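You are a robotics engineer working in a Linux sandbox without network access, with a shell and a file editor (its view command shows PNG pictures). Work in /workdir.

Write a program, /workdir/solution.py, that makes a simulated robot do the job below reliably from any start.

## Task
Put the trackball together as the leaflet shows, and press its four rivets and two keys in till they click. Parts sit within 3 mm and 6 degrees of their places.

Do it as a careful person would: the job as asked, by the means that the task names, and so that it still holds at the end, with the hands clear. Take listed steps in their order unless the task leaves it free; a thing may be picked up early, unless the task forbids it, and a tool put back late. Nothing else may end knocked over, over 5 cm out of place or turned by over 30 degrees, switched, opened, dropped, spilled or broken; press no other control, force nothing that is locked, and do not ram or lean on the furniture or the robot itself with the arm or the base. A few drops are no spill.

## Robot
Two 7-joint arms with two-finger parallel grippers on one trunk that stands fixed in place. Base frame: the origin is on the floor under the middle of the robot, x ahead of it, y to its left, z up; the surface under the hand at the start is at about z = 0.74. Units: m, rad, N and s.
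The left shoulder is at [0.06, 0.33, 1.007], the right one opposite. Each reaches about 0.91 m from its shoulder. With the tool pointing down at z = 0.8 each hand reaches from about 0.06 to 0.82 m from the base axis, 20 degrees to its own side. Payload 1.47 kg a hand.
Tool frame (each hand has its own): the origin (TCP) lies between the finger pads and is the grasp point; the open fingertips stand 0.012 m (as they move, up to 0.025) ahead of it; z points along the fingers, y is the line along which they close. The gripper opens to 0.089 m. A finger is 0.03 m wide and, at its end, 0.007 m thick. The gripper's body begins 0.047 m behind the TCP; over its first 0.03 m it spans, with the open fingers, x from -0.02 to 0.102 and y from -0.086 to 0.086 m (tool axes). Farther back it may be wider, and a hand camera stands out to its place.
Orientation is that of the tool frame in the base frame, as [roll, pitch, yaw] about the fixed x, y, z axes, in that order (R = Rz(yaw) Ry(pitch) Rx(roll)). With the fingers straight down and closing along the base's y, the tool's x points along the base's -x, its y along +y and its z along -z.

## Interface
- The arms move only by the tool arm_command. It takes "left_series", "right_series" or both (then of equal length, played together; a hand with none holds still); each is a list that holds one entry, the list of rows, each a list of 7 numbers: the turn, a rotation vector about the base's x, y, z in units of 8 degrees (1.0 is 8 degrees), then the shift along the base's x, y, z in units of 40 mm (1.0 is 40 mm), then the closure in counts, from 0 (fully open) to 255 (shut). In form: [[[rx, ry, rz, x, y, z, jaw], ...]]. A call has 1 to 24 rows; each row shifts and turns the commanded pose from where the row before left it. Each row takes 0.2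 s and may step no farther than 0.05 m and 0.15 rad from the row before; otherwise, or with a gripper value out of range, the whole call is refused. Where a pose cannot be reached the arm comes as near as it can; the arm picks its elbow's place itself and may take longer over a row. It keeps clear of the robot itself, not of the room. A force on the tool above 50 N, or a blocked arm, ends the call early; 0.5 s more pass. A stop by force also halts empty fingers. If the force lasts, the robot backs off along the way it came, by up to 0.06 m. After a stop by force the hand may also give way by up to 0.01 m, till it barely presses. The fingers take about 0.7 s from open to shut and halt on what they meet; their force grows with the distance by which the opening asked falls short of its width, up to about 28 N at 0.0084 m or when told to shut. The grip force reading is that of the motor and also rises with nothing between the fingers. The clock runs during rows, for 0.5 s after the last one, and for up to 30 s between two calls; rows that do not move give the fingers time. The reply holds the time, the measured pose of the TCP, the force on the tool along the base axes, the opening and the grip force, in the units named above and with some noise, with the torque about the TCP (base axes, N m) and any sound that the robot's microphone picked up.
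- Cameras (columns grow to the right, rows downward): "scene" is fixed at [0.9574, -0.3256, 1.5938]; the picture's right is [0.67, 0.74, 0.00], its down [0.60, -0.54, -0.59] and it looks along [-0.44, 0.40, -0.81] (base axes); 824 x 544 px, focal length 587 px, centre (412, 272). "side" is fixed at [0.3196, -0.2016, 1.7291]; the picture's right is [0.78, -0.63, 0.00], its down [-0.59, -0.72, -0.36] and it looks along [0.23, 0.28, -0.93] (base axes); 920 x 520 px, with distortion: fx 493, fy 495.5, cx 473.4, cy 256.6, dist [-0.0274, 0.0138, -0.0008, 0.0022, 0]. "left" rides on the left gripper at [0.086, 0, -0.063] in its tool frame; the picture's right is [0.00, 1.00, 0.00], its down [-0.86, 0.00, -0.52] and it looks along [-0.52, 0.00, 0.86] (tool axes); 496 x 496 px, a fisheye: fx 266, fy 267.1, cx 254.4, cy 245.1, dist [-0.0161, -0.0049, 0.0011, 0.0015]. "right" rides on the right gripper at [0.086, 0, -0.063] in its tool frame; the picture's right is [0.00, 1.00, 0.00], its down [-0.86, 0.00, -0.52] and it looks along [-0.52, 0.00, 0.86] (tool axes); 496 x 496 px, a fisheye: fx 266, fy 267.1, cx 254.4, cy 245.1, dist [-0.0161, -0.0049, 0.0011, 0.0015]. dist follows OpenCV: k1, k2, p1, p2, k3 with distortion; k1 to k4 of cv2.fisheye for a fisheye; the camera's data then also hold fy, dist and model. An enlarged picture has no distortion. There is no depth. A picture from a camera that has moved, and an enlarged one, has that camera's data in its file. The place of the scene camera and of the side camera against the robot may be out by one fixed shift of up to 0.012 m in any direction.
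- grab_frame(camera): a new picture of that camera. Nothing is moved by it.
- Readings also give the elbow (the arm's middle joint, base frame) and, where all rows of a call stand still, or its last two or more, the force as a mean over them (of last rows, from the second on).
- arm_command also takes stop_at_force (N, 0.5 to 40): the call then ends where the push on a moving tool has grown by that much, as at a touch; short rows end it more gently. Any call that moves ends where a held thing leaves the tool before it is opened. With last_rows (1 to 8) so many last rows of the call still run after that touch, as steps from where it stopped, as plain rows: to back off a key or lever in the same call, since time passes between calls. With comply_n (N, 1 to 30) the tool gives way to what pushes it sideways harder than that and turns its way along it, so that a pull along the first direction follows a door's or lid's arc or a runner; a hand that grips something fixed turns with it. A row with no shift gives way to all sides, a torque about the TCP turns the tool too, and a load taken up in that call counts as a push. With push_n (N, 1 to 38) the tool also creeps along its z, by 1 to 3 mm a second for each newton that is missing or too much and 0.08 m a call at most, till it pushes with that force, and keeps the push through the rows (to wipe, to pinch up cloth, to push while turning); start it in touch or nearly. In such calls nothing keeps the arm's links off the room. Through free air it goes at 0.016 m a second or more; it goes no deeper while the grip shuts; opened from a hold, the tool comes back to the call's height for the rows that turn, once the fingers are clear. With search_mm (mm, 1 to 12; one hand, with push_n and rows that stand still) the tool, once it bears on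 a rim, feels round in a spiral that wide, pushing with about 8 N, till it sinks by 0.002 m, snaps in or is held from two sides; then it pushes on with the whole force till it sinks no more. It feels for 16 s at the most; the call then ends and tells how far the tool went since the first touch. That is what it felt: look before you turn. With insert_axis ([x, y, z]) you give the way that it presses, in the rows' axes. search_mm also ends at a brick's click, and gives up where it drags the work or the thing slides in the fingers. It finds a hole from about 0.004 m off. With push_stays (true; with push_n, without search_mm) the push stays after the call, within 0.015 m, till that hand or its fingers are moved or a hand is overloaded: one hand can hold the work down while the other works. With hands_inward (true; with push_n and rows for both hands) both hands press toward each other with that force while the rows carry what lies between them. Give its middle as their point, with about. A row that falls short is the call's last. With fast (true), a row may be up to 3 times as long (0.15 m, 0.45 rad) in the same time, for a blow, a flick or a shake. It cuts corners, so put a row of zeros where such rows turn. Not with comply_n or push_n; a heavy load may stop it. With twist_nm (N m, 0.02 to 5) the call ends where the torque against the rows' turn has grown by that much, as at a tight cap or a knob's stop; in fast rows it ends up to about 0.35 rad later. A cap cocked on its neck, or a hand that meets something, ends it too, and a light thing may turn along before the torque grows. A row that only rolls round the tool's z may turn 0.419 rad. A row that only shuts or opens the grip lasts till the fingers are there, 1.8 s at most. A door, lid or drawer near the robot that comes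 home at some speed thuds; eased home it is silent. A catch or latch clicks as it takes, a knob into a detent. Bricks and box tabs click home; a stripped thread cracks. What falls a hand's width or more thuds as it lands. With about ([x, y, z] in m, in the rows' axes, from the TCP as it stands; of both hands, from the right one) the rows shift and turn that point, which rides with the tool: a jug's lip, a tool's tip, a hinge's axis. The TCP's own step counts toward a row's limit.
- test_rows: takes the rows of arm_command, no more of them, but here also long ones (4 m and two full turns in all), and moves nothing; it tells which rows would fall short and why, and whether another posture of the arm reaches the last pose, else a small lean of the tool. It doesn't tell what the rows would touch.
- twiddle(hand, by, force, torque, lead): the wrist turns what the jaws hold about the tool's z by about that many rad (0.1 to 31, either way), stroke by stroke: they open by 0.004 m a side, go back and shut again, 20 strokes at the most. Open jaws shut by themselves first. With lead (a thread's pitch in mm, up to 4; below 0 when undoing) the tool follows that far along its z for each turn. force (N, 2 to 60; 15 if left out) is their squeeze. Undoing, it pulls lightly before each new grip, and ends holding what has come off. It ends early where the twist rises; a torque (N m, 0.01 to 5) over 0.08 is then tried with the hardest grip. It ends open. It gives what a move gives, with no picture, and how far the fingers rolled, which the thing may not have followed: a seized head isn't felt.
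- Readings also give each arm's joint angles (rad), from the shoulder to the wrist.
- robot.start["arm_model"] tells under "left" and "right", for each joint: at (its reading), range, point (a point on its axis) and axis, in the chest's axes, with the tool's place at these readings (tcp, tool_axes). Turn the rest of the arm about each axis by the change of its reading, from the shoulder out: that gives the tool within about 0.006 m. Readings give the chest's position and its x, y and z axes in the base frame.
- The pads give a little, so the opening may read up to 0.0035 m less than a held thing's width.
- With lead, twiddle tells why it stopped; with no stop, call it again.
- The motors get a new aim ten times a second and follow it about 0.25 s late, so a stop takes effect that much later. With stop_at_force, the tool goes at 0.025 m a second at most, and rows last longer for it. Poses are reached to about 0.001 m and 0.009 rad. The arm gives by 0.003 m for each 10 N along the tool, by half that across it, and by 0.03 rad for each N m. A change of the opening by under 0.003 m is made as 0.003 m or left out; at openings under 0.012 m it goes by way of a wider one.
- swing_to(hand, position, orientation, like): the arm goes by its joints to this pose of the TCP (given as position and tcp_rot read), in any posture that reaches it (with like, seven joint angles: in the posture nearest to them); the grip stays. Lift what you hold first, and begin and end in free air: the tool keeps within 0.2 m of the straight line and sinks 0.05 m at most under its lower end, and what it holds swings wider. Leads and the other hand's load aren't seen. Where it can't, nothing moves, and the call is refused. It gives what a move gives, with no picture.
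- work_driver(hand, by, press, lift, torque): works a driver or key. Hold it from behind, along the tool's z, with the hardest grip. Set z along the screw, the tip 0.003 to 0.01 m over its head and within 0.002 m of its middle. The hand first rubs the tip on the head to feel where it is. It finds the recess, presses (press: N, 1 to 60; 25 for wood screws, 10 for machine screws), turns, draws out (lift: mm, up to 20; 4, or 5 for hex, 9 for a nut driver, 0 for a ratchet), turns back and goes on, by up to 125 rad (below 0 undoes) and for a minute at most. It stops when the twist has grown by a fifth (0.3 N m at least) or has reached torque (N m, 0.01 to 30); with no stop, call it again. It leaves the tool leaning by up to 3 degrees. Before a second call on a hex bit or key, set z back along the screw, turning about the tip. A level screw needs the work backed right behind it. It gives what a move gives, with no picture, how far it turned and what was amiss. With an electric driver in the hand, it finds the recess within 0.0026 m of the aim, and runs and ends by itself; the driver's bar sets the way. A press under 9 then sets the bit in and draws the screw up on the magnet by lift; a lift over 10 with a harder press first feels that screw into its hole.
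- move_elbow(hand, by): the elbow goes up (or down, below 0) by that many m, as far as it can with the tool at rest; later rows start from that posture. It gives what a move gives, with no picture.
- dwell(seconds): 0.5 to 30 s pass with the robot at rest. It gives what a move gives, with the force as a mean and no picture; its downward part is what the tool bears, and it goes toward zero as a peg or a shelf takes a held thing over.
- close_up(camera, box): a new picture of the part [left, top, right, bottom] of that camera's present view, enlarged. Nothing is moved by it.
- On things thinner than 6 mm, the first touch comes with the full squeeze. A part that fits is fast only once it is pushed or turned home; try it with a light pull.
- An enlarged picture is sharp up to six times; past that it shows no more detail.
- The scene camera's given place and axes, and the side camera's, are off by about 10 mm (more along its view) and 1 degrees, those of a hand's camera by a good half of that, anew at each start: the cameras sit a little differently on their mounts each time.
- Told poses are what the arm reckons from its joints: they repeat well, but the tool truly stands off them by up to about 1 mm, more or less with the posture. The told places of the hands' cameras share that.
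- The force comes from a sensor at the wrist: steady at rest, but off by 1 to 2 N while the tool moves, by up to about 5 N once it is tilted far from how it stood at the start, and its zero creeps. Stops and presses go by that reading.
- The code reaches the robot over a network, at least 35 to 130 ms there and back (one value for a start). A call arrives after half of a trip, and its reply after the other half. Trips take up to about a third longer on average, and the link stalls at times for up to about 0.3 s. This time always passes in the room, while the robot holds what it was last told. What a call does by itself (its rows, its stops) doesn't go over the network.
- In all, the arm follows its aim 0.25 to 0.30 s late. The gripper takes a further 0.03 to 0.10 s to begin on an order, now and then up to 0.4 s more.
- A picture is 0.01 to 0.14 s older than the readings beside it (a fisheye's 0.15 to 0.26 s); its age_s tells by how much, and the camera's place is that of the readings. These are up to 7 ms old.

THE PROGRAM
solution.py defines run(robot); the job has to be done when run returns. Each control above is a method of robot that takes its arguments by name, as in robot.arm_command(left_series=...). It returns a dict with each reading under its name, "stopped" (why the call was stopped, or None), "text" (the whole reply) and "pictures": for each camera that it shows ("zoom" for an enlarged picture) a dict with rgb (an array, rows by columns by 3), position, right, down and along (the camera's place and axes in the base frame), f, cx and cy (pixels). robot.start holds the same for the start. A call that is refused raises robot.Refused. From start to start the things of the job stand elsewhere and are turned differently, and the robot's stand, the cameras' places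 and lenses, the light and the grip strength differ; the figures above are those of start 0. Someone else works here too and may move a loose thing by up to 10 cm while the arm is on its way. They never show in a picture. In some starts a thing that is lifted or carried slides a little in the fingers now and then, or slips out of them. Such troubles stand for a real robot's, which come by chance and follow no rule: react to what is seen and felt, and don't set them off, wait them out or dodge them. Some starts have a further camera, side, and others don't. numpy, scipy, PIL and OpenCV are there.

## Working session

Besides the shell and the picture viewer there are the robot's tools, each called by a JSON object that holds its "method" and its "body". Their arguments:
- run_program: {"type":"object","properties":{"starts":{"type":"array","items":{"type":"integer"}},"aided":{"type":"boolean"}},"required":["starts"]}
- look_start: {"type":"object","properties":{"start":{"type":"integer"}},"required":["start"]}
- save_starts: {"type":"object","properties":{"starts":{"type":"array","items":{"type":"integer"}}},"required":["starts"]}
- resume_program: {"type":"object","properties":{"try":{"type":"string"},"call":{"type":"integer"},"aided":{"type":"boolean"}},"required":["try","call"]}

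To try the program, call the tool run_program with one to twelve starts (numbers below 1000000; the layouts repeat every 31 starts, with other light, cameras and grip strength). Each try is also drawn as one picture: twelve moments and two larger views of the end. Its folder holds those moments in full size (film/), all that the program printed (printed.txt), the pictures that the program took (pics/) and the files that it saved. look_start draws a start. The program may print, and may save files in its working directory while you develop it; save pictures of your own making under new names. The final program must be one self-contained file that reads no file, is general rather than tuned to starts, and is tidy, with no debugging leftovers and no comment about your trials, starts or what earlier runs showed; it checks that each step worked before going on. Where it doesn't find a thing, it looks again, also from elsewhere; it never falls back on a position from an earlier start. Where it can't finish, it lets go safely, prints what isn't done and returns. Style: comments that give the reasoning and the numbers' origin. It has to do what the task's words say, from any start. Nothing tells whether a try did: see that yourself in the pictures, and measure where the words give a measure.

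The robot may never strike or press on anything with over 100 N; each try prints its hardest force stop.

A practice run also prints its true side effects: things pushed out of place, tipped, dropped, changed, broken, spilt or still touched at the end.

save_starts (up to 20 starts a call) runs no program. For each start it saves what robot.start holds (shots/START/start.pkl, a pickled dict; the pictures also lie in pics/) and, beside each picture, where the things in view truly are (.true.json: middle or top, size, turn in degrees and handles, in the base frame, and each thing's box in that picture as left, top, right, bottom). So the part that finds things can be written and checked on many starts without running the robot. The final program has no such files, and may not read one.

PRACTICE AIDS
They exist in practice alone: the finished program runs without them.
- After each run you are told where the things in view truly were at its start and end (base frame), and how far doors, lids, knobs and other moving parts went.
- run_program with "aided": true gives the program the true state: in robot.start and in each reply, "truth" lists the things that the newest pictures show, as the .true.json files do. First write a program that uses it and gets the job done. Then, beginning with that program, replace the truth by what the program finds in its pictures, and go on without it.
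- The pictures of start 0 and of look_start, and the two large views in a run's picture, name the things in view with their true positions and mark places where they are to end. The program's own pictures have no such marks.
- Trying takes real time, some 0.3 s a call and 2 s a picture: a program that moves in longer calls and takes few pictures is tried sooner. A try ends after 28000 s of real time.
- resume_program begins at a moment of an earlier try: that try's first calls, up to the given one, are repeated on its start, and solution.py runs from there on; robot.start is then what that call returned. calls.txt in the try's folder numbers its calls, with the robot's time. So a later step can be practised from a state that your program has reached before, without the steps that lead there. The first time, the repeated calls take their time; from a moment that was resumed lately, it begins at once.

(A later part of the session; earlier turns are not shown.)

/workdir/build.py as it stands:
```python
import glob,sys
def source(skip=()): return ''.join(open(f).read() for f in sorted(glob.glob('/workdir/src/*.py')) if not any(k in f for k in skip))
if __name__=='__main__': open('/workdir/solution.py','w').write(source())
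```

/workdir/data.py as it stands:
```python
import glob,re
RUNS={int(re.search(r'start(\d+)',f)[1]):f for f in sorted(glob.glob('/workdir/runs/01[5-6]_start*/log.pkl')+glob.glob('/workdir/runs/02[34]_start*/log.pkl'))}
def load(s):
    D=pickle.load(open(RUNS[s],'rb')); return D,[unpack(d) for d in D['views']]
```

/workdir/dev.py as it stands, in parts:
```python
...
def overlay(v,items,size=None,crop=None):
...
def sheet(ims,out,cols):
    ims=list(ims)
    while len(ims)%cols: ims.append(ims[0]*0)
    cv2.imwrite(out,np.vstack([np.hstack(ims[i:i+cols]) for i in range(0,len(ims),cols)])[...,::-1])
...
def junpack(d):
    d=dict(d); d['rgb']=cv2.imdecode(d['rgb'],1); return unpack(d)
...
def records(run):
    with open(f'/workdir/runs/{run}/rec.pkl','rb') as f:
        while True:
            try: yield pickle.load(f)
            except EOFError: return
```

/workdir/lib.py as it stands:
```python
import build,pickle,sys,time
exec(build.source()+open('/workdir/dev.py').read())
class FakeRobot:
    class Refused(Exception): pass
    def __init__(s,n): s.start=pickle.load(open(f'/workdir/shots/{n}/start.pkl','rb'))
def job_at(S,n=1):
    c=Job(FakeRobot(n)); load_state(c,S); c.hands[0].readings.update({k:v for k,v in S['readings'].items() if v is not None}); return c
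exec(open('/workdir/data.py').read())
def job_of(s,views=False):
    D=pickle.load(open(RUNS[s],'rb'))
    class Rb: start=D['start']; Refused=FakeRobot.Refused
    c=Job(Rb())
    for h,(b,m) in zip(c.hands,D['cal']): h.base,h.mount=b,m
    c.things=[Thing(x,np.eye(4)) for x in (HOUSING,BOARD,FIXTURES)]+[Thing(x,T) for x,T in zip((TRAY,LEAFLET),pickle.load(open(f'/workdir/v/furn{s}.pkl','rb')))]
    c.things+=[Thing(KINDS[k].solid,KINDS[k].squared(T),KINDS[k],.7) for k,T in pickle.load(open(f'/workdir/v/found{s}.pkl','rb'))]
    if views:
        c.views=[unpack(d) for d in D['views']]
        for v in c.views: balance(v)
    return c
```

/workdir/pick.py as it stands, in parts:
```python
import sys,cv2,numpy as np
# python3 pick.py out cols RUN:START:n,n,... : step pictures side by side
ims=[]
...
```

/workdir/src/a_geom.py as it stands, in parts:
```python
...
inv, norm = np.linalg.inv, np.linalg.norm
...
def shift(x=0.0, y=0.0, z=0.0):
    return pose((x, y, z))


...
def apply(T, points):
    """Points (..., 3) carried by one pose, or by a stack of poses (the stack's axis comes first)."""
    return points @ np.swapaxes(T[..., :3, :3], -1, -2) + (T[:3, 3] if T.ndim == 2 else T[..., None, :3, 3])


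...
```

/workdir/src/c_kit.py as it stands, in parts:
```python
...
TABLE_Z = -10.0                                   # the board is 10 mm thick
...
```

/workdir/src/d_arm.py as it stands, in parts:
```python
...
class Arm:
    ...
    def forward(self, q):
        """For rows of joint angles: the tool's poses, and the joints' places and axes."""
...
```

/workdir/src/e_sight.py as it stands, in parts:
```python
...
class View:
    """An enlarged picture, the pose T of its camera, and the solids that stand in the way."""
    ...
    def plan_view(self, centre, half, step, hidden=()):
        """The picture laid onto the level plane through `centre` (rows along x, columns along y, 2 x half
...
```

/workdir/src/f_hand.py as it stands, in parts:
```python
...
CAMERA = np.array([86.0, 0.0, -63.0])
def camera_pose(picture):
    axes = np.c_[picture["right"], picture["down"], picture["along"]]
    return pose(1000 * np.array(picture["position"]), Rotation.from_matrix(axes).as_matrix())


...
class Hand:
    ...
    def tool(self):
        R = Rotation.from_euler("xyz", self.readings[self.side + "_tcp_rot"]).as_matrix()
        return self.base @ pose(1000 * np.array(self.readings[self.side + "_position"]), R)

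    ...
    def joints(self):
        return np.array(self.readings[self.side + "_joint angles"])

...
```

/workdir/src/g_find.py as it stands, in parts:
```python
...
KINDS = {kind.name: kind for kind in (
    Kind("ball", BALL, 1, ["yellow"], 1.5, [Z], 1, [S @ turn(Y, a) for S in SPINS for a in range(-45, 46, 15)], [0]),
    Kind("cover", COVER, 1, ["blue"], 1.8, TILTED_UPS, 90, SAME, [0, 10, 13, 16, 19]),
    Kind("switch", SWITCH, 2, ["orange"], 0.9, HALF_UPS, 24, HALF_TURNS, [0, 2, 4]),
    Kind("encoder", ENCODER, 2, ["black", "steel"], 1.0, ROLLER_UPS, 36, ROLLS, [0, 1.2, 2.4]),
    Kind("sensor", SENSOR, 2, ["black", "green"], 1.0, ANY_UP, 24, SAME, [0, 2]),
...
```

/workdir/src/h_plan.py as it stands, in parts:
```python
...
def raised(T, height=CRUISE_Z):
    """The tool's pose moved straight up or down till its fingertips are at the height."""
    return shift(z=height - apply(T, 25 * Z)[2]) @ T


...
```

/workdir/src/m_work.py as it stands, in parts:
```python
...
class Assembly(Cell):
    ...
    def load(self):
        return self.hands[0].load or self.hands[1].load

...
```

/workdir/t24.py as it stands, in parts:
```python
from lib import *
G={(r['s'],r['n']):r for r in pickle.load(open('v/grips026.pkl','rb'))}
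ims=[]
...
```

View /workdir/v/m.jpg

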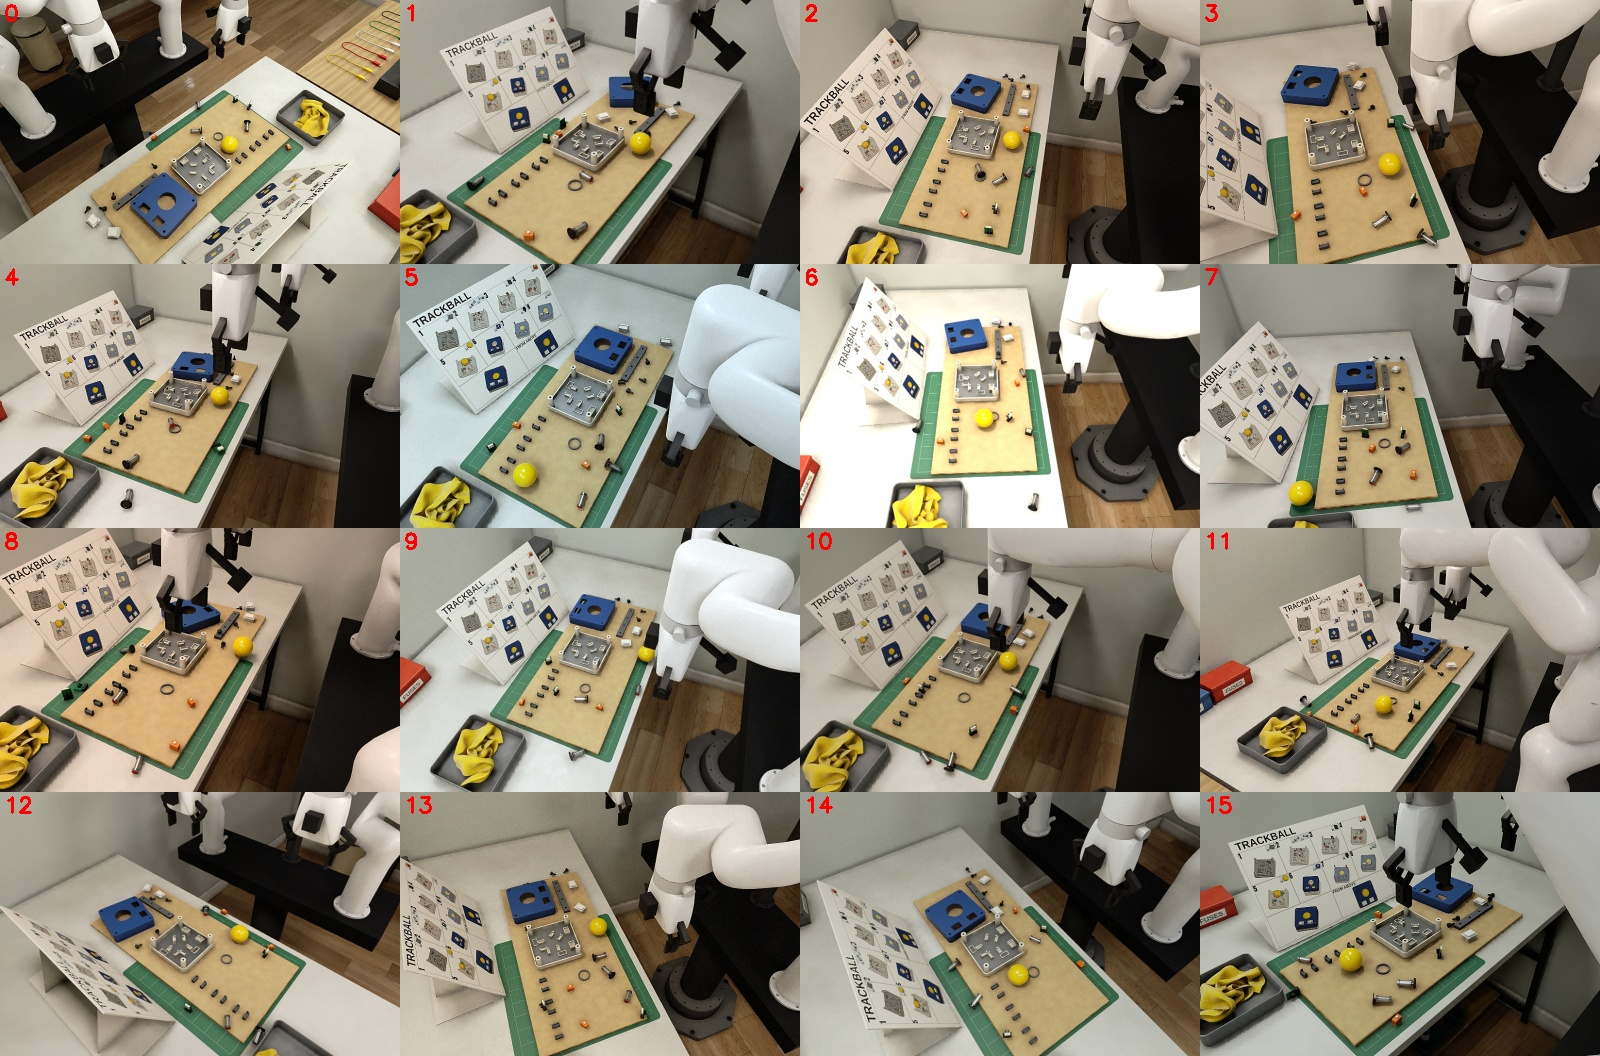

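```bash
cd /workdir && cat truth.py; cat > t26.py <<'E'
from lib import *
import truth
ims=[]
for s in map(int,sys.argv[1:]):
    c=job_of(s); h=c.hands[1]
    p=h.robot.start['pictures']['scene']
    v=View(p,h.base@camera_pose(p),np.ones(3,'f'))
    plan,_=v.plan_view(np.array([0,-500,TABLE_Z]),[130,130],3.0)
    im=np.ascontiguousarray(np.clip(plan,0,255).astype('u1'))
    for y in (-500,-600,-700): cv2.line(im,(130+(y+500)//3,0),(130+(y+500)//3,12),(255,0,0),1)
    for y in (-500,-600,-700): im[::4,130+(y+500)//3]=(255,0,0)
    cv2.putText(im,str(s),(4,250),0,.6,(255,0,0),2); ims.append(im)
    print(s,inv(h.base)[:3,3].round(),round(np.degrees(np.arctan2(h.base[0,1],h.base[0,0])),1))
sheet(ims,'v/m.jpg',6)
E
python3 t26.py $(seq 1 24)
```

```text
import json,glob,pickle,numpy as np
def things(s):
    th={}
    for f in glob.glob(f'/workdir/shots/{s}/pics/*.true.json'):
        for t in json.load(open(f))['things']: th[(t['name'],tuple(t['centre']))]=t
    return list(th.values())
def housing_of(s):
    for t in things(s%31):
        if 'housing' in t['name']: return np.array(t['centre'][:2])*1000
        if 'board' in t['name']: return np.array(t['centre'][:2])*1000+[25,0]
    return np.array({2:(670,-10),7:(670,-60),27:(720,40)}[s%31],float)
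1 [620. -11. 749.] 0.1
2 [669.  -9. 749.] 0.2
3 [619.  89. 750.] 0.2
4 [670. -60. 749.] 0.2
5 [720.  40. 750.] 0.0
6 [719.  40. 750.] 0.0
7 [671. -60. 748.] -0.1
8 [570.  -9. 750.] 0.2
9 [720.  91. 749.] 0.1
10 [669. -60. 749.] 0.3
11 [619. -61. 751.] 0.0
12 [622. -10. 749.] -0.1
13 [671. -60. 749.] 0.1
14 [569.  90. 749.] 0.2
15 [620.  40. 749.] 0.1
16 [570.  41. 749.] 0.2
17 [ 670. -109.  749.] 0.4
18 [720.  90. 748.] 0.1
19 [621.  41. 749.] 0.0
20 [569.  41. 750.] 0.2
21 [619.  42. 749.] 0.2
22 [620.  41. 749.] 0.2
23 [620. -60. 749.] 0.1
24 [620. -10. 749.] 0.0
```

View /workdir/v/m.jpg

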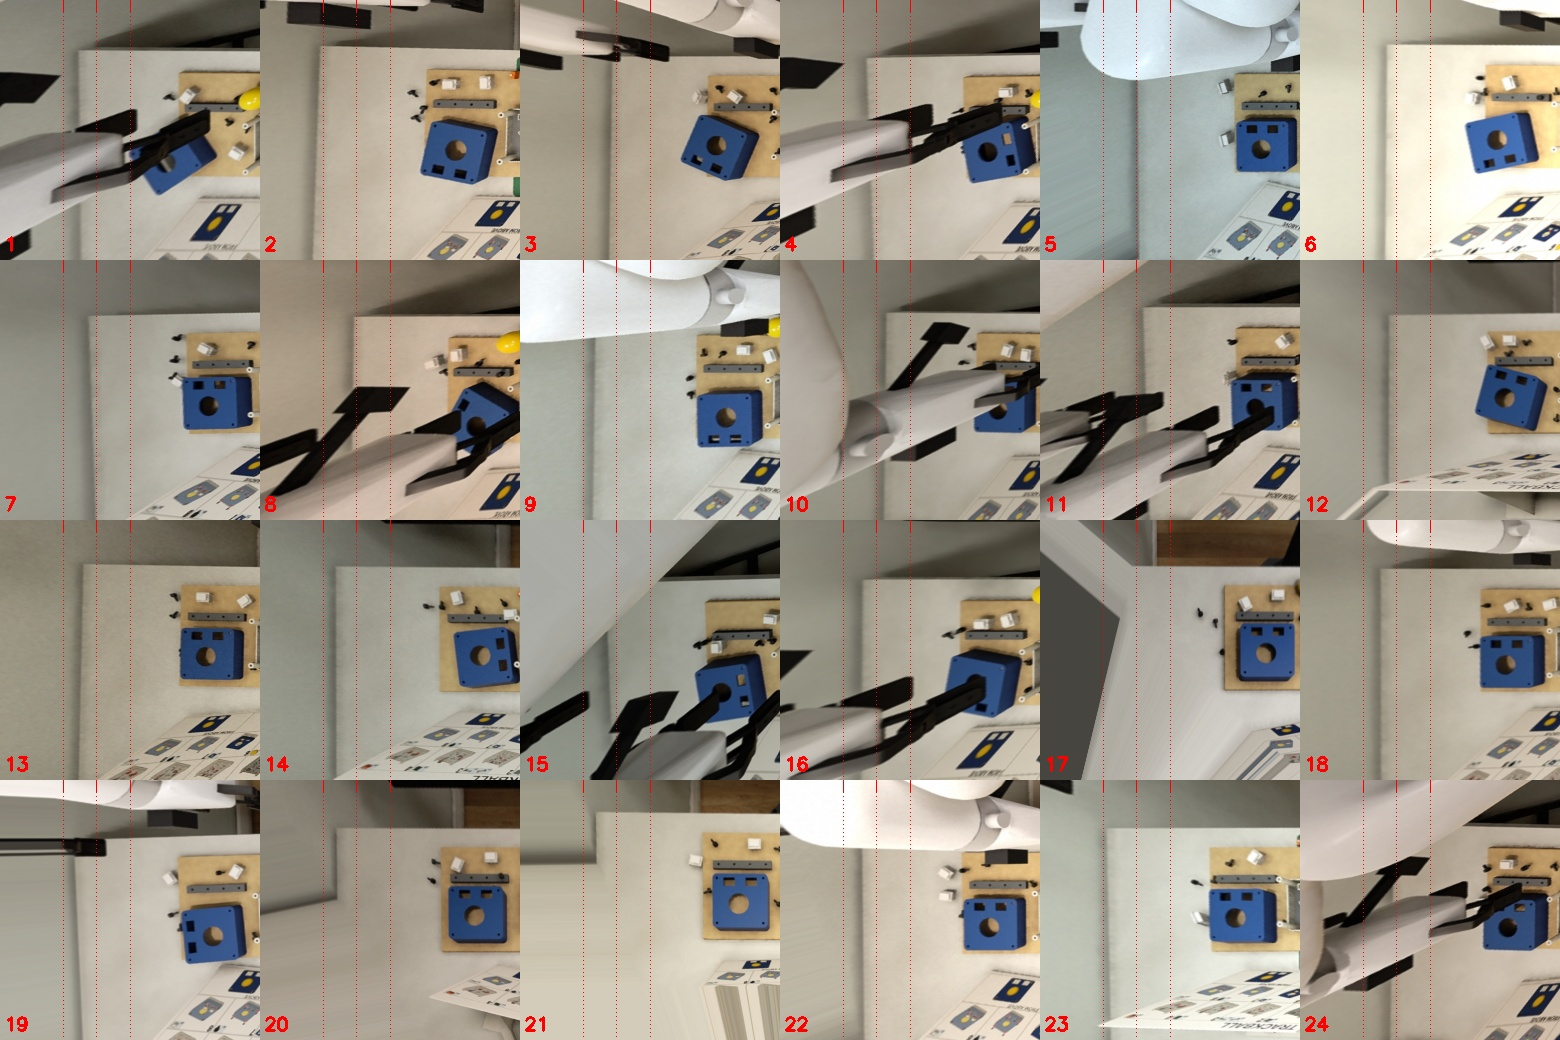

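```bash
cd /workdir && cat > t27.py <<'E'
from lib import *
for s,calls in ((33,range(363,367)),(41,range(687,760))):
    prev=None
    for r in records(f'026_start{s}'):
        if r['call'] in calls and r['tag'] in('take','step'):
            c=job_at(r['state'],s%31); h=c.hands[1]
            T,P,A=h.arm.forward(h.joints[None])
            print(s,r['call'],r['tag'],'q',h.joints,'\n   joints',apply(h.base,P[0])[[1,3,4,5,6]].round().tolist(),'tool',h.tool[:3,3].round(),h.tool[:3,2],'cam',apply(h.tool,CAMERA).round(),'F',h.readings['right_ft_force'])
            if r['tag']=='take': print('   goal',raised(r['tool']@shift(z=-60))[:3,3].round(),r['tool'][:3,2])
E
python3 t27.py; sed -n 350,368p runs/026_start33/calls.txt
```

```text
33 363 step q [ 0.5   0.78  0.04  1.   -0.15  1.36 -0.74] 
   joints [[-609.0, -321.0, 257.0], [-396.0, -203.0, 427.0], [-93.0, -26.0, 429.0], [-93.0, -26.0, 429.0], [-23.0, 4.0, 332.0]] tool [-15. -12. 184.] [ 0.05 -0.1  -0.99] cam [  4.  78. 239.] F [-0.4, 0.5, -0.1]
33 364 take q [-0.52  0.42 -0.19  2.3  -1.6  -1.11  0.45] 
   joints [[-609.0, -321.0, 257.0], [-470.0, -412.0, 503.0], [-320.0, -565.0, 224.0], [-320.0, -565.0, 224.0], [-252.0, -463.0, 237.0]] tool [-151. -379.  165.] [ 0.68  0.56 -0.48] cam [-164. -385.  270.] F [-0.8, 1.5, -2.0]
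   goal [-164. -403.  162.] [ 0.7   0.54 -0.48]
41 687 step q [-0.05 -0.23 -0.06  2.25 -0.05  0.96 -2.91] 
   joints [[-609.0, -268.0, 257.0], [-625.0, -270.0, 554.0], [-285.0, -307.0, 475.0], [-285.0, -307.0, 475.0], [-195.0, -318.0, 391.0]] tool [-172. -325.  243.] [ 0.16 -0.05 -0.99] cam [-262. -296.  291.] F [0.2, -0.3, 0.4]
41 688 take q [-0.8   0.3   0.16  2.04  1.04  1.25 -2.29] 
   joints [[-609.0, -268.0, 257.0], [-509.0, -360.0, 521.0], [-263.0, -535.0, 342.0], [-263.0, -535.0, 342.0], [-185.0, -516.0, 249.0]] tool [-122. -405.  170.] [ 0.43  0.74 -0.53] cam [-127. -412.  277.] F [-0.3, 0.2, -0.2]
   goal [-126. -420.  163.] [ 0.45  0.73 -0.52]
41 701 step q [-0.1  -0.01  0.02  2.02 -0.11  1.   -2.48] 
   joints [[-609.0, -268.0, 257.0], [-561.0, -272.0, 550.0], [-219.0, -304.0, 476.0], [-219.0, -304.0, 476.0], [-132.0, -317.0, 391.0]] tool [-113. -334.  243.] [ 0.13 -0.11 -0.99] cam [-186. -272.  291.] F [0.1, -0.5, 0.1]
41 702 take q [-0.78  0.28  0.17  2.07  1.05  1.23 -2.29] 
   joints [[-609.0, -268.0, 257.0], [-511.0, -355.0, 524.0], [-263.0, -523.0, 341.0], [-263.0, -523.0, 341.0], [-185.0, -503.0, 248.0]] tool [-122. -393.  168.] [ 0.43  0.73 -0.53] cam [-127. -400.  274.] F [-0.2, -0.5, 0.1]
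   goal [-126. -420.  163.] [ 0.45  0.73 -0.52]
41 715 step q [-0.07  0.14  0.04  1.8  -0.18  1.18 -1.62] 
   joints [[-609.0, -268.0, 257.0], [-516.0, -273.0, 539.0], [-169.0, -284.0, 486.0], [-169.0, -284.0, 486.0], [-92.0, -297.0, 390.0]] tool [ -90. -322.  243.] [ 0.01 -0.16 -0.99] cam [ -98. -227.  291.] F [0.1, -0.3, 0.6]
41 718 take q [-0.8   0.32  0.16  2.04  1.05  1.24 -2.3 ] 
   joints [[-609.0, -268.0, 257.0], [-506.0, -363.0, 519.0], [-262.0, -536.0, 335.0], [-262.0, -536.0, 335.0], [-184.0, -516.0, 242.0]] tool [-120. -405.  164.] [ 0.43  0.74 -0.52] cam [-125. -413.  270.] F [-0.1, -0.3, 0.1]
   goal [-125. -419.  163.] [ 0.45  0.73 -0.52]
41 732 step q [-0.12 -0.04 -0.08  2.06  0.05  0.96  2.82] 
   joints [[-609.0, -268.0, 257.0], [-571.0, -277.0, 552.0], [-235.0, -345.0, 475.0], [-235.0, -345.0, 475.0], [-146.0, -361.0, 391.0]] tool [-122. -359.  243.] [ 0.16  0.01 -0.99] cam [-216. -368.  291.] F [0.1, -0.3, 0.4]
41 734 take q [-0.8   0.3   0.16  2.04  1.02  1.24 -2.18] 
   joints [[-609.0, -268.0, 257.0], [-509.0, -359.0, 522.0], [-263.0, -535.0, 342.0], [-263.0, -535.0, 342.0], [-186.0, -516.0, 249.0]] tool [-123. -408.  167.] [ 0.42  0.73 -0.54] cam [-120. -417.  273.] F [-0.4, -0.7, -0.1]
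   goal [-126. -420.  163.] [ 0.45  0.73 -0.52]
41 747 step q [-0.14  0.05  0.09  1.93 -0.17  1.08 -2.04] 
   joints [[-609.0, -268.0, 257.0], [-542.0, -273.0, 547.0], [-198.0, -291.0, 481.0], [-198.0, -291.0, 481.0], [-114.0, -303.0, 391.0]] tool [-103. -325.  243.] [ 0.08 -0.15 -0.99] cam [-147. -241.  291.] F [0.2, -0.4, 0.4]
41 750 take q [-0.8   0.31  0.16  2.04  1.05  1.24 -2.31] 
   joints [[-609.0, -268.0, 257.0], [-506.0, -363.0, 519.0], [-263.0, -535.0, 334.0], [-263.0, -535.0, 334.0], [-185.0, -516.0, 241.0]] tool [-120. -406.  163.] [ 0.43  0.73 -0.52] cam [-126. -413.  269.] F [-0.4, 1.1, -0.3]
   goal [-125. -419.  163.] [ 0.45  0.73 -0.52]
350 555.5 s arm_command
351 556.7 s arm_command
352 558.1 s arm_command
353 560.9 s swing_to
354 563.6 s swing_to
355 566.4 s swing_to
356 567.8 s dwell
357 567.9 s close_up
358 571.3 s swing_to
359 572.7 s dwell
360 572.7 s close_up
361 575.0 s swing_to
362 576.4 s dwell
363 576.4 s close_up
364 588.2 s swing_to
365 591.6 s swing_to
366 592.9 s dwell
367 593.0 s close_up
368 595.4 s swing_to
```

```bash
cd /workdir && cat > t26.py <<'E'
from lib import *
import json
ims=[]
for s in range(31,43):
    d=f'runs/026_start{s}/pics/000_scene'; p=json.load(open(d+'.json')); p['rgb']=cv2.imread(d+'.png')[...,::-1].copy()
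    r=next(r for r in records(f'026_start{s}') if r['tag']=='step'); base=r['state']['hands'][1][0]
    v=View(p,base@camera_pose(p),np.ones(3,'f'))
    plan,_=v.plan_view(np.array([0,-500,TABLE_Z]),[130,130],3.0)
    im=np.ascontiguousarray(np.clip(plan,0,255).astype('u1'))
    for y in (-500,-600,-700): im[::4,130+(y+500)//3]=(255,0,0)
    cv2.putText(im,str(s),(4,250),0,.6,(255,0,0),2); ims.append(im)
    print(s,inv(base)[:3,3].round())
sheet(ims,'v/m.jpg',6)
E
python3 t26.py; cat runs/026_start33/pics/000_scene.json | head -c 600
```

```text
31 [619. -10. 750.]
32 [619. -10. 749.]
33 [668.  -8. 750.]
34 [621.  90. 749.]
35 [670. -60. 748.]
36 [720.  40. 749.]
37 [719.  39. 749.]
38 [670. -58. 752.]
39 [570.  -9. 749.]
40 [719.  91. 749.]
41 [668. -60. 750.]
42 [619. -59. 750.]
{"position": [0.4976, 0.6346, 1.3736], "right": [-0.9935, -0.114, 0.0], "down": [-0.0724, 0.6306, -0.7728], "along": [0.0881, -0.7677, -0.6347], "f": 602.9, "cx": 412.0, "cy": 272.0, "age_s": 0.107}
```

View /workdir/v/m.jpg

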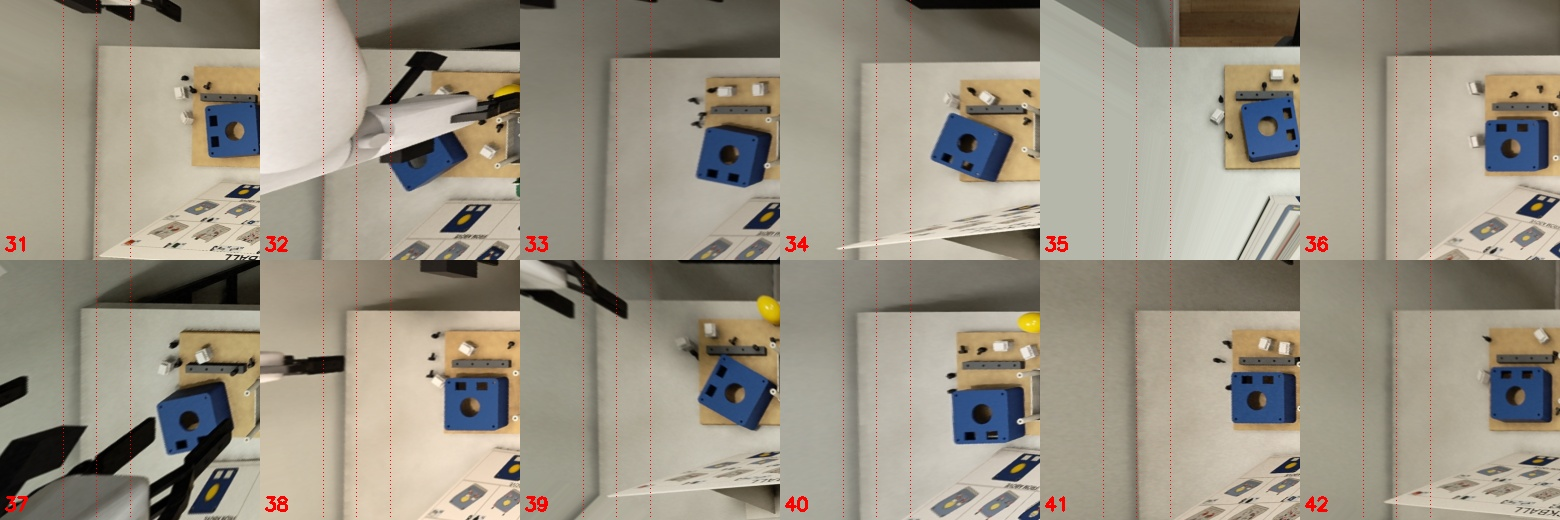

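```bash
cd /workdir && cat > t26.py <<'E'
from lib import *
ims=[]
for s in (2,3,10,11,23,9):
    c=job_of(s,True)
    for v in c.views[4:]:
        plan,clear=v.plan_view(np.array([0,-500,TABLE_Z]),[130,90],3.0)
        im=np.ascontiguousarray(np.clip(plan,0,255).astype('u1'))*clear[...,None]
        for y in (-500,-600,-700): im[::4,90+(y+500)//3]=(255,0,0)
        cv2.putText(im,str(s),(4,250),0,.6,(255,0,0),2); ims.append(im)
sheet(ims,'v/m.jpg',8)
E
python3 t26.py
```

```text
(no output)
```

View /workdir/v/m.jpg

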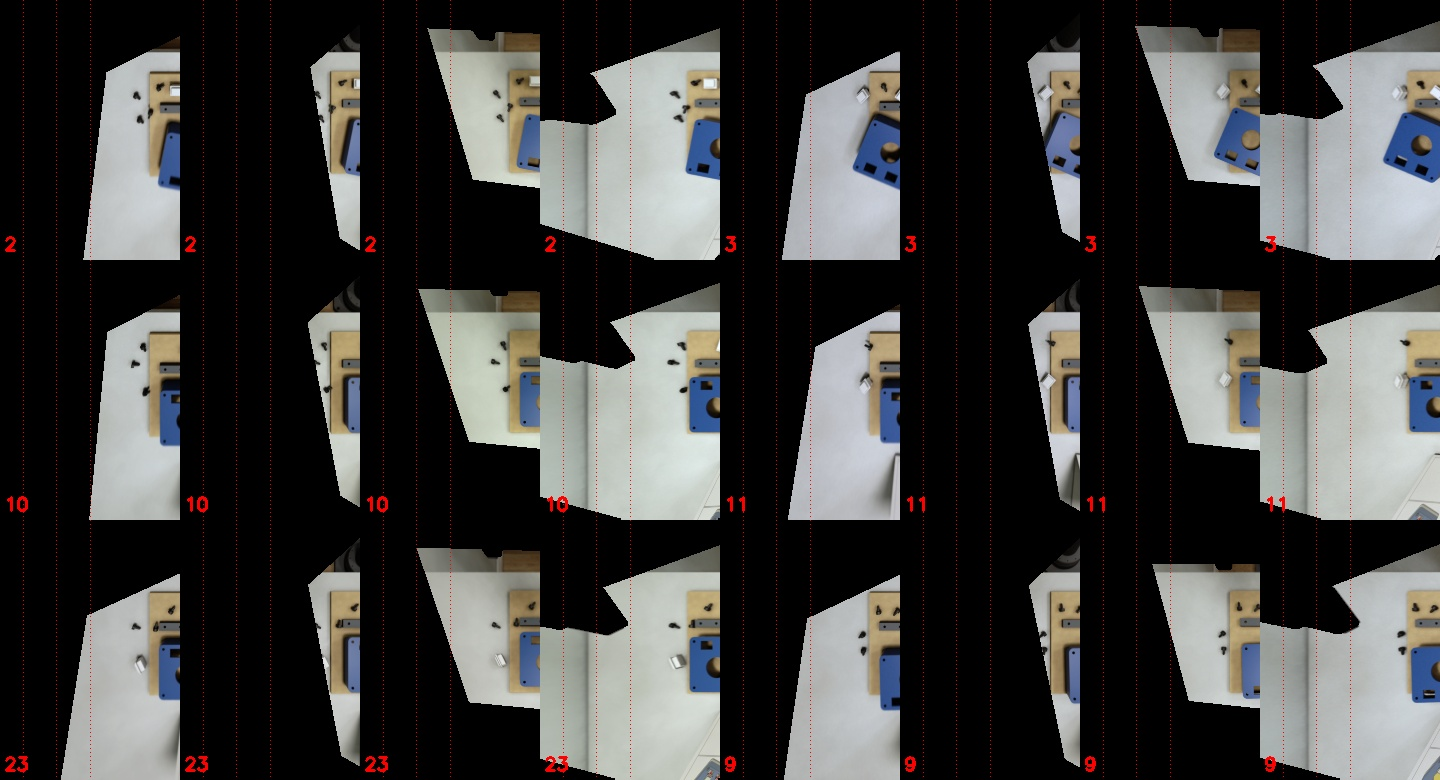

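```bash
cd /workdir
cat r5.py | head -40; cat sim.py; grep -h "took rivet" runs/026*/printed.txt | sed 's/ match.*pic/ pic/; s/the right arm was stopped.*/BLOCKED/' | cut -c8-150 | awk '{printf "%s\n",$0}' | grep -E "not rightly|met some" ; grep -h "took rivet" runs/026*/printed.txt | wc -l
```

```text
def run(robot):
    c=Job(robot); H={h.side:h for h in c.hands}
    D=pickle.load(open('/workdir/v/swings32.pkl','rb'))+pickle.load(open('/workdir/v/swings41.pkl','rb'))
    log=open('log.txt','w'); seen=set(); LOG=[]
    def P(*a): print(*a,file=log,flush=True)
    c.survey()
    def go(h,q,depth=0):
        goal=h.arm.forward(q[None])[0][0]; q0=h.joints
        try:
            r=h.call("swing_to", hand=h.side, position=(goal[:3, 3] / 1000).tolist(), like=q.tolist(), orientation=Rotation.from_matrix(goal[:3, :3]).as_euler("xyz").tolist())
            LOG.append((h.side,q0,q,True,h.joints)); return 'ok' if not r['stopped'] else 'STOP'+r['stopped'][:60]
        except Refusal as e:
            LOG.append((h.side,q0,q,False,None))
            if depth==3: return 'X'
            a=go(h,(q0+q)/2,depth+1)
            return '('+a+' '+(go(h,q,depth+1) if 'X' not in a else '-')+')'
    for side in ('left','right'):
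        h=H[side]; best=None
        for part in c.parts('switch')+c.parts('key')+c.parts('rivet'):
            g=grips_of(part.kind.name); holds=choose(g,lying_site([h],Room(c.others(part),part.middle),g,part))
            if holds and (best is None or holds[0].cost<best[1].cost): best=(part,holds[0])
        c.pick(*best); P('holding',best[0].kind.name)
        for d in D:
            key=tuple((d['q1']*1.5).round())+tuple((d['q0']*1.5).round())
            if d['side']!=side or not d['n'] or key in seen: continue
            seen.add(key)
            if not c.clear_way(h,h.joints,d['q0']) or not c.clear_way(h,d['q0'],d['q1']): P('skip'); continue
            a=go(h,d['q0'])
            P(d['n'],d['s'],d['name'],side,d['q0'].round(1),d['q1'].round(1),a,'|',go(h,d['q1']),round(h.gap,1))
            pickle.dump(LOG,open('swings.pkl','wb'))
        go(h,best[1].posture); c.lay_down(best[1])
# kinematic simulation of the job: planning only
from lib import *
class Sim(Job):
    def take(c,part,hold):
        c.log.append(f'{part.kind.name[:3]}:{hold.hand.side[0]}{hold.width:.0f}/{angle(hold.tool[:3,2],-Z):.0f}'); hold.hand.load=part; c.picks+=1; c.worst=max(c.worst,hold.cost)
    def put_in(c,hold,seat):
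        p=hold.hand.load; hold.hand.load=None; p.T=seat; c.log[-1]+=f'>{angle(hold.tool[:3,2],-Z):.0f}'; return 0
    def press(c,*a): return ['snap']
    def audit(c,*a): pass
    def lay_down(c,hold):
        p=hold.hand.load; hold.hand.load=None; p.T=hold.pose; c.log[-1]+='>REST'
    def look_round(c,place): raise StopIteration
    def free_hands(c): return None
def simulate(s,seed=None,first=0):
    c=job_of(s); c.__class__=Sim; c.log=[]; c.picks=0; c.worst=0; t0=time.process_time()
    for k,(name,seat) in enumerate(STEPS[:first]):
        p=[p for p in c.parts(name) if p.seat is None][0]; p.T=p.seat=seat; c.placed[k]=p
    try: c.assemble()
    except StopIteration: pass
    ok=len(c.placed)==15
    print(s,'OK' if ok else 'FAIL',c.picks,f'{time.process_time()-t0:.0f}s',' '.join(c.log if '-v' in sys.argv else [l for l in c.log if 'REST' in l or l[:3]=='riv']),'' if ok else [(p.kind.name,p.middle.round().tolist(),p.T[:3,2].round(2).tolist()) for p in c.parts(STEPS[min(set(range(15))-set(c.placed))][0]) if p.seat is None],flush=True)
    return c
if __name__=='__main__':
    for s in [a for a in sys.argv[2:] if a!='-v']: simulate(int(s),first=int(sys.argv[1]))
rivet [-132.7, -121.2, 7.0] left 14.0 gap 0.0 lean 59 cost 6.0 pic 35 the rivet is not rightly in the fingers
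rivet [-131.5, -333.1, -3.4] right 14.0 gap 0.0 lean 59 cost 10.0 pic 41 the rivet is not rightly in the fingers
rivet [-146.3, -15.8, 6.9] right 14.0 gap 0.0 lean 50 cost 9.6 pic 44 the rivet is not rightly in the fingers
111
```

```bash
cd /workdir && grep -H -B1 -A3 "took rivet.*not rightly" runs/026*/printed.txt | cut -c10-230; grep -h "^Step" runs/026*/printed.txt | sed 's/^Step [0-9]*, //' | cut -c1-90 | sort | uniq -c | sort -rn
```

```text
start38/printed.txt-    [483]  the held thing left the tool; the commanded pose is now the measured o tip [-134.4, -117.3, 127.7] gap 0.0
start38/printed.txt:  took rivet [-132.7, -121.2, 7.0] left 14.0 gap 0.0 lean 59 cost 6.0 match 0.91 of 0.82 off [1.4, 1.1, 0.2] pic 35 the rivet is not rightly in the fingers
start38/printed.txt-Step 11, put in the rivet: the rivet is not rightly in the fingers.
start38/printed.txt-  stock 4 gone [] new riv[-181,-96,0]0.80/31
start38/printed.txt-== 10 rivet t 818 call 499 cpu 104 MB 481

start41/printed.txt-== 10 rivet t 1049 call 664 cpu 123 MB 461
start41/printed.txt:  took rivet [-131.5, -333.1, -3.4] right 14.0 gap 0.0 lean 59 cost 10.0 match 0.89 of 0.75 off [-0.2, 0.4, -0.1] pic 41 the rivet is not rightly in the fingers
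start41/printed.txt-Step 11, put in the rivet: the rivet is not rightly in the fingers.
start41/printed.txt-  stock 4 gone [] new riv[-87,-356,-3]0.75/88
start41/printed.txt-== 10 rivet t 1088 call 687 cpu 128 MB 461

start42/printed.txt-== 11 rivet t 1451 call 964 cpu 291 MB 543
start42/printed.txt:  took rivet [-146.3, -15.8, 6.9] right 14.0 gap 0.0 lean 50 cost 9.6 match 0.52 of 0.71 off [0.2, 0.2, 0.0] pic 44 the rivet is not rightly in the fingers
start42/printed.txt-Step 12, put in the rivet: the rivet is not rightly in the fingers.
start42/printed.txt-  stock 4 gone [] new riv[-97,-13,7]0.64/90
start42/printed.txt-== 11 rivet t 1497 call 990 cpu 300 MB 543
     31 put in the rivet: the right hand's swing_to was refused: it found no way there; nothing mo
     26 put in the cover: no cover is to be seen.
     18 press the rivet: the rivet did not click.
     14 put in the cover: the cover would not go in as it was held.
     10 press the rivet: not in its place: rivet.
      8 put in the rivet: the left hand's swing_to was refused: it found no way there; nothing mov
      6 put in the switch: the switch would not go in as it was held.
      6 put in the switch: the left hand's swing_to was refused: it found no way there; nothing mo
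      6 put in the cover: the cover cannot be gripped where it seems to lie.
      5 put in the cover: not in its place: cover.
      4 put in the sensor: the left hand's swing_to was refused: it found no way there; nothing mo
      4 put in the rivet: not in its place: cover.
      3 put in the switch: the right hand's swing_to was refused: it found no way there; nothing m
      3 put in the sensor: the sensor would not go in as it was held.
      3 put in the rivet: the rivet is not where it was.
      3 put in the rivet: the rivet is not rightly in the fingers.
      3 put in the idler: the idler is not rightly in the fingers.
      2 put in the switch: the left arm was stopped: stopped (left hand): the held thing left the 
      2 put in the switch: not in its place: switch.
      2 put in the rivet: the rivet cannot be gripped where it seems to lie.
      2 put in the rivet: the right arm was stopped: stopped (right hand): the held thing left the
      2 put in the rivet: the right arm was stopped: stopped (right hand): the arm was blocked; th
      2 put in the rivet: the right arm was stopped: stopped (right hand): the arm was blocked (ha
      2 put in the rivet: the hand was stopped on its way down.
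      2 put in the rivet: not in its place: rivet.
      1 put in the sensor: the sensor is not rightly in the fingers.
      1 put in the sensor: the right hand's swing_to was refused: it found no way there; nothing m
      1 put in the rivet: the right arm was stopped: stopped (right hand): the force on the tool p
      1 put in the rivet: the right arm was stopped: stopped (right hand): the arm was blocked (fo
      1 put in the key: not in its place: cover.
      1 put in the idler: the idler would not go in as it was held.
      1 put in the idler: the idler is not where it was.
      1 put in the encoder: the encoder is not rightly in the fingers.
      1 put in the encoder: not in its place: encoder.
      1 put in the cover: the cover is not where it was.
      1 put in the cover: the cover is not rightly in the fingers.
      1 put in the ball: not in its place: switch.
      1 press the key: not in its place: cover.
```

```bash
cd /workdir && cat t24.py; cat > t28.py <<'E'
from lib import *
R=pickle.load(open('v/grips026.pkl','rb'))
ims=[]
for kind,tag,count in (('rivet','grip',5),('key','grip',5),('key','take',5)):
    rs=[]
    for r in R:
        if r['tag']!=tag: continue
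        c=job_at(r['state']); h=c.hands[r['side']=='right']
        name=r['part'][0] if tag=='take' else (h.load.kind.name if h.load else None)
        if name==kind: rs.append((r,h))
    for r,h in rs[::max(len(rs)//count,1)][:count]:
        v=junpack(r['view']); T=r['part'][1] if tag=='take' else h.held
        im=overlay(v,[(KINDS[kind].solid,T)] if len(sys.argv)>1 else [],320,(T[:3,3],18 if kind=='rivet' else 27)); cv2.putText(im,f"{r['s']}.{r['n']}",(3,18),0,.6,(0,255,0),2); ims.append(im)
sheet(ims,'v/m.jpg',5)
E
python3 t28.py o
```

```text
from lib import *
G={(r['s'],r['n']):r for r in pickle.load(open('v/grips026.pkl','rb'))}
ims=[]
for a in sys.argv[1:]:
    r=G[tuple(map(int,a.split('.')))]; c=job_at(r['state']); h=[h for h in c.hands if h.side==r['side']][0]; v=junpack(r['view'])
    items=[(h.load.solid,h.held)]
    base=next((p for p in c.parts('cover') if p.seat is not None),c.things[0]); R=c.register(v,items)
    print(a,h.load.kind.name,'register',(gap_between(np.eye(4),R)*[1,1,1,57,57,57]).round(2),'cover',(gap_between(np.eye(4),base.T)*[1,1,1,57,57,57]).round(2),'cam',(v.eye-h.held[:3,3]).round())
    ims.append(overlay(v,items+[(base.solid,R@base.T)],520))
sheet(ims,'v/a.jpg',3)
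```

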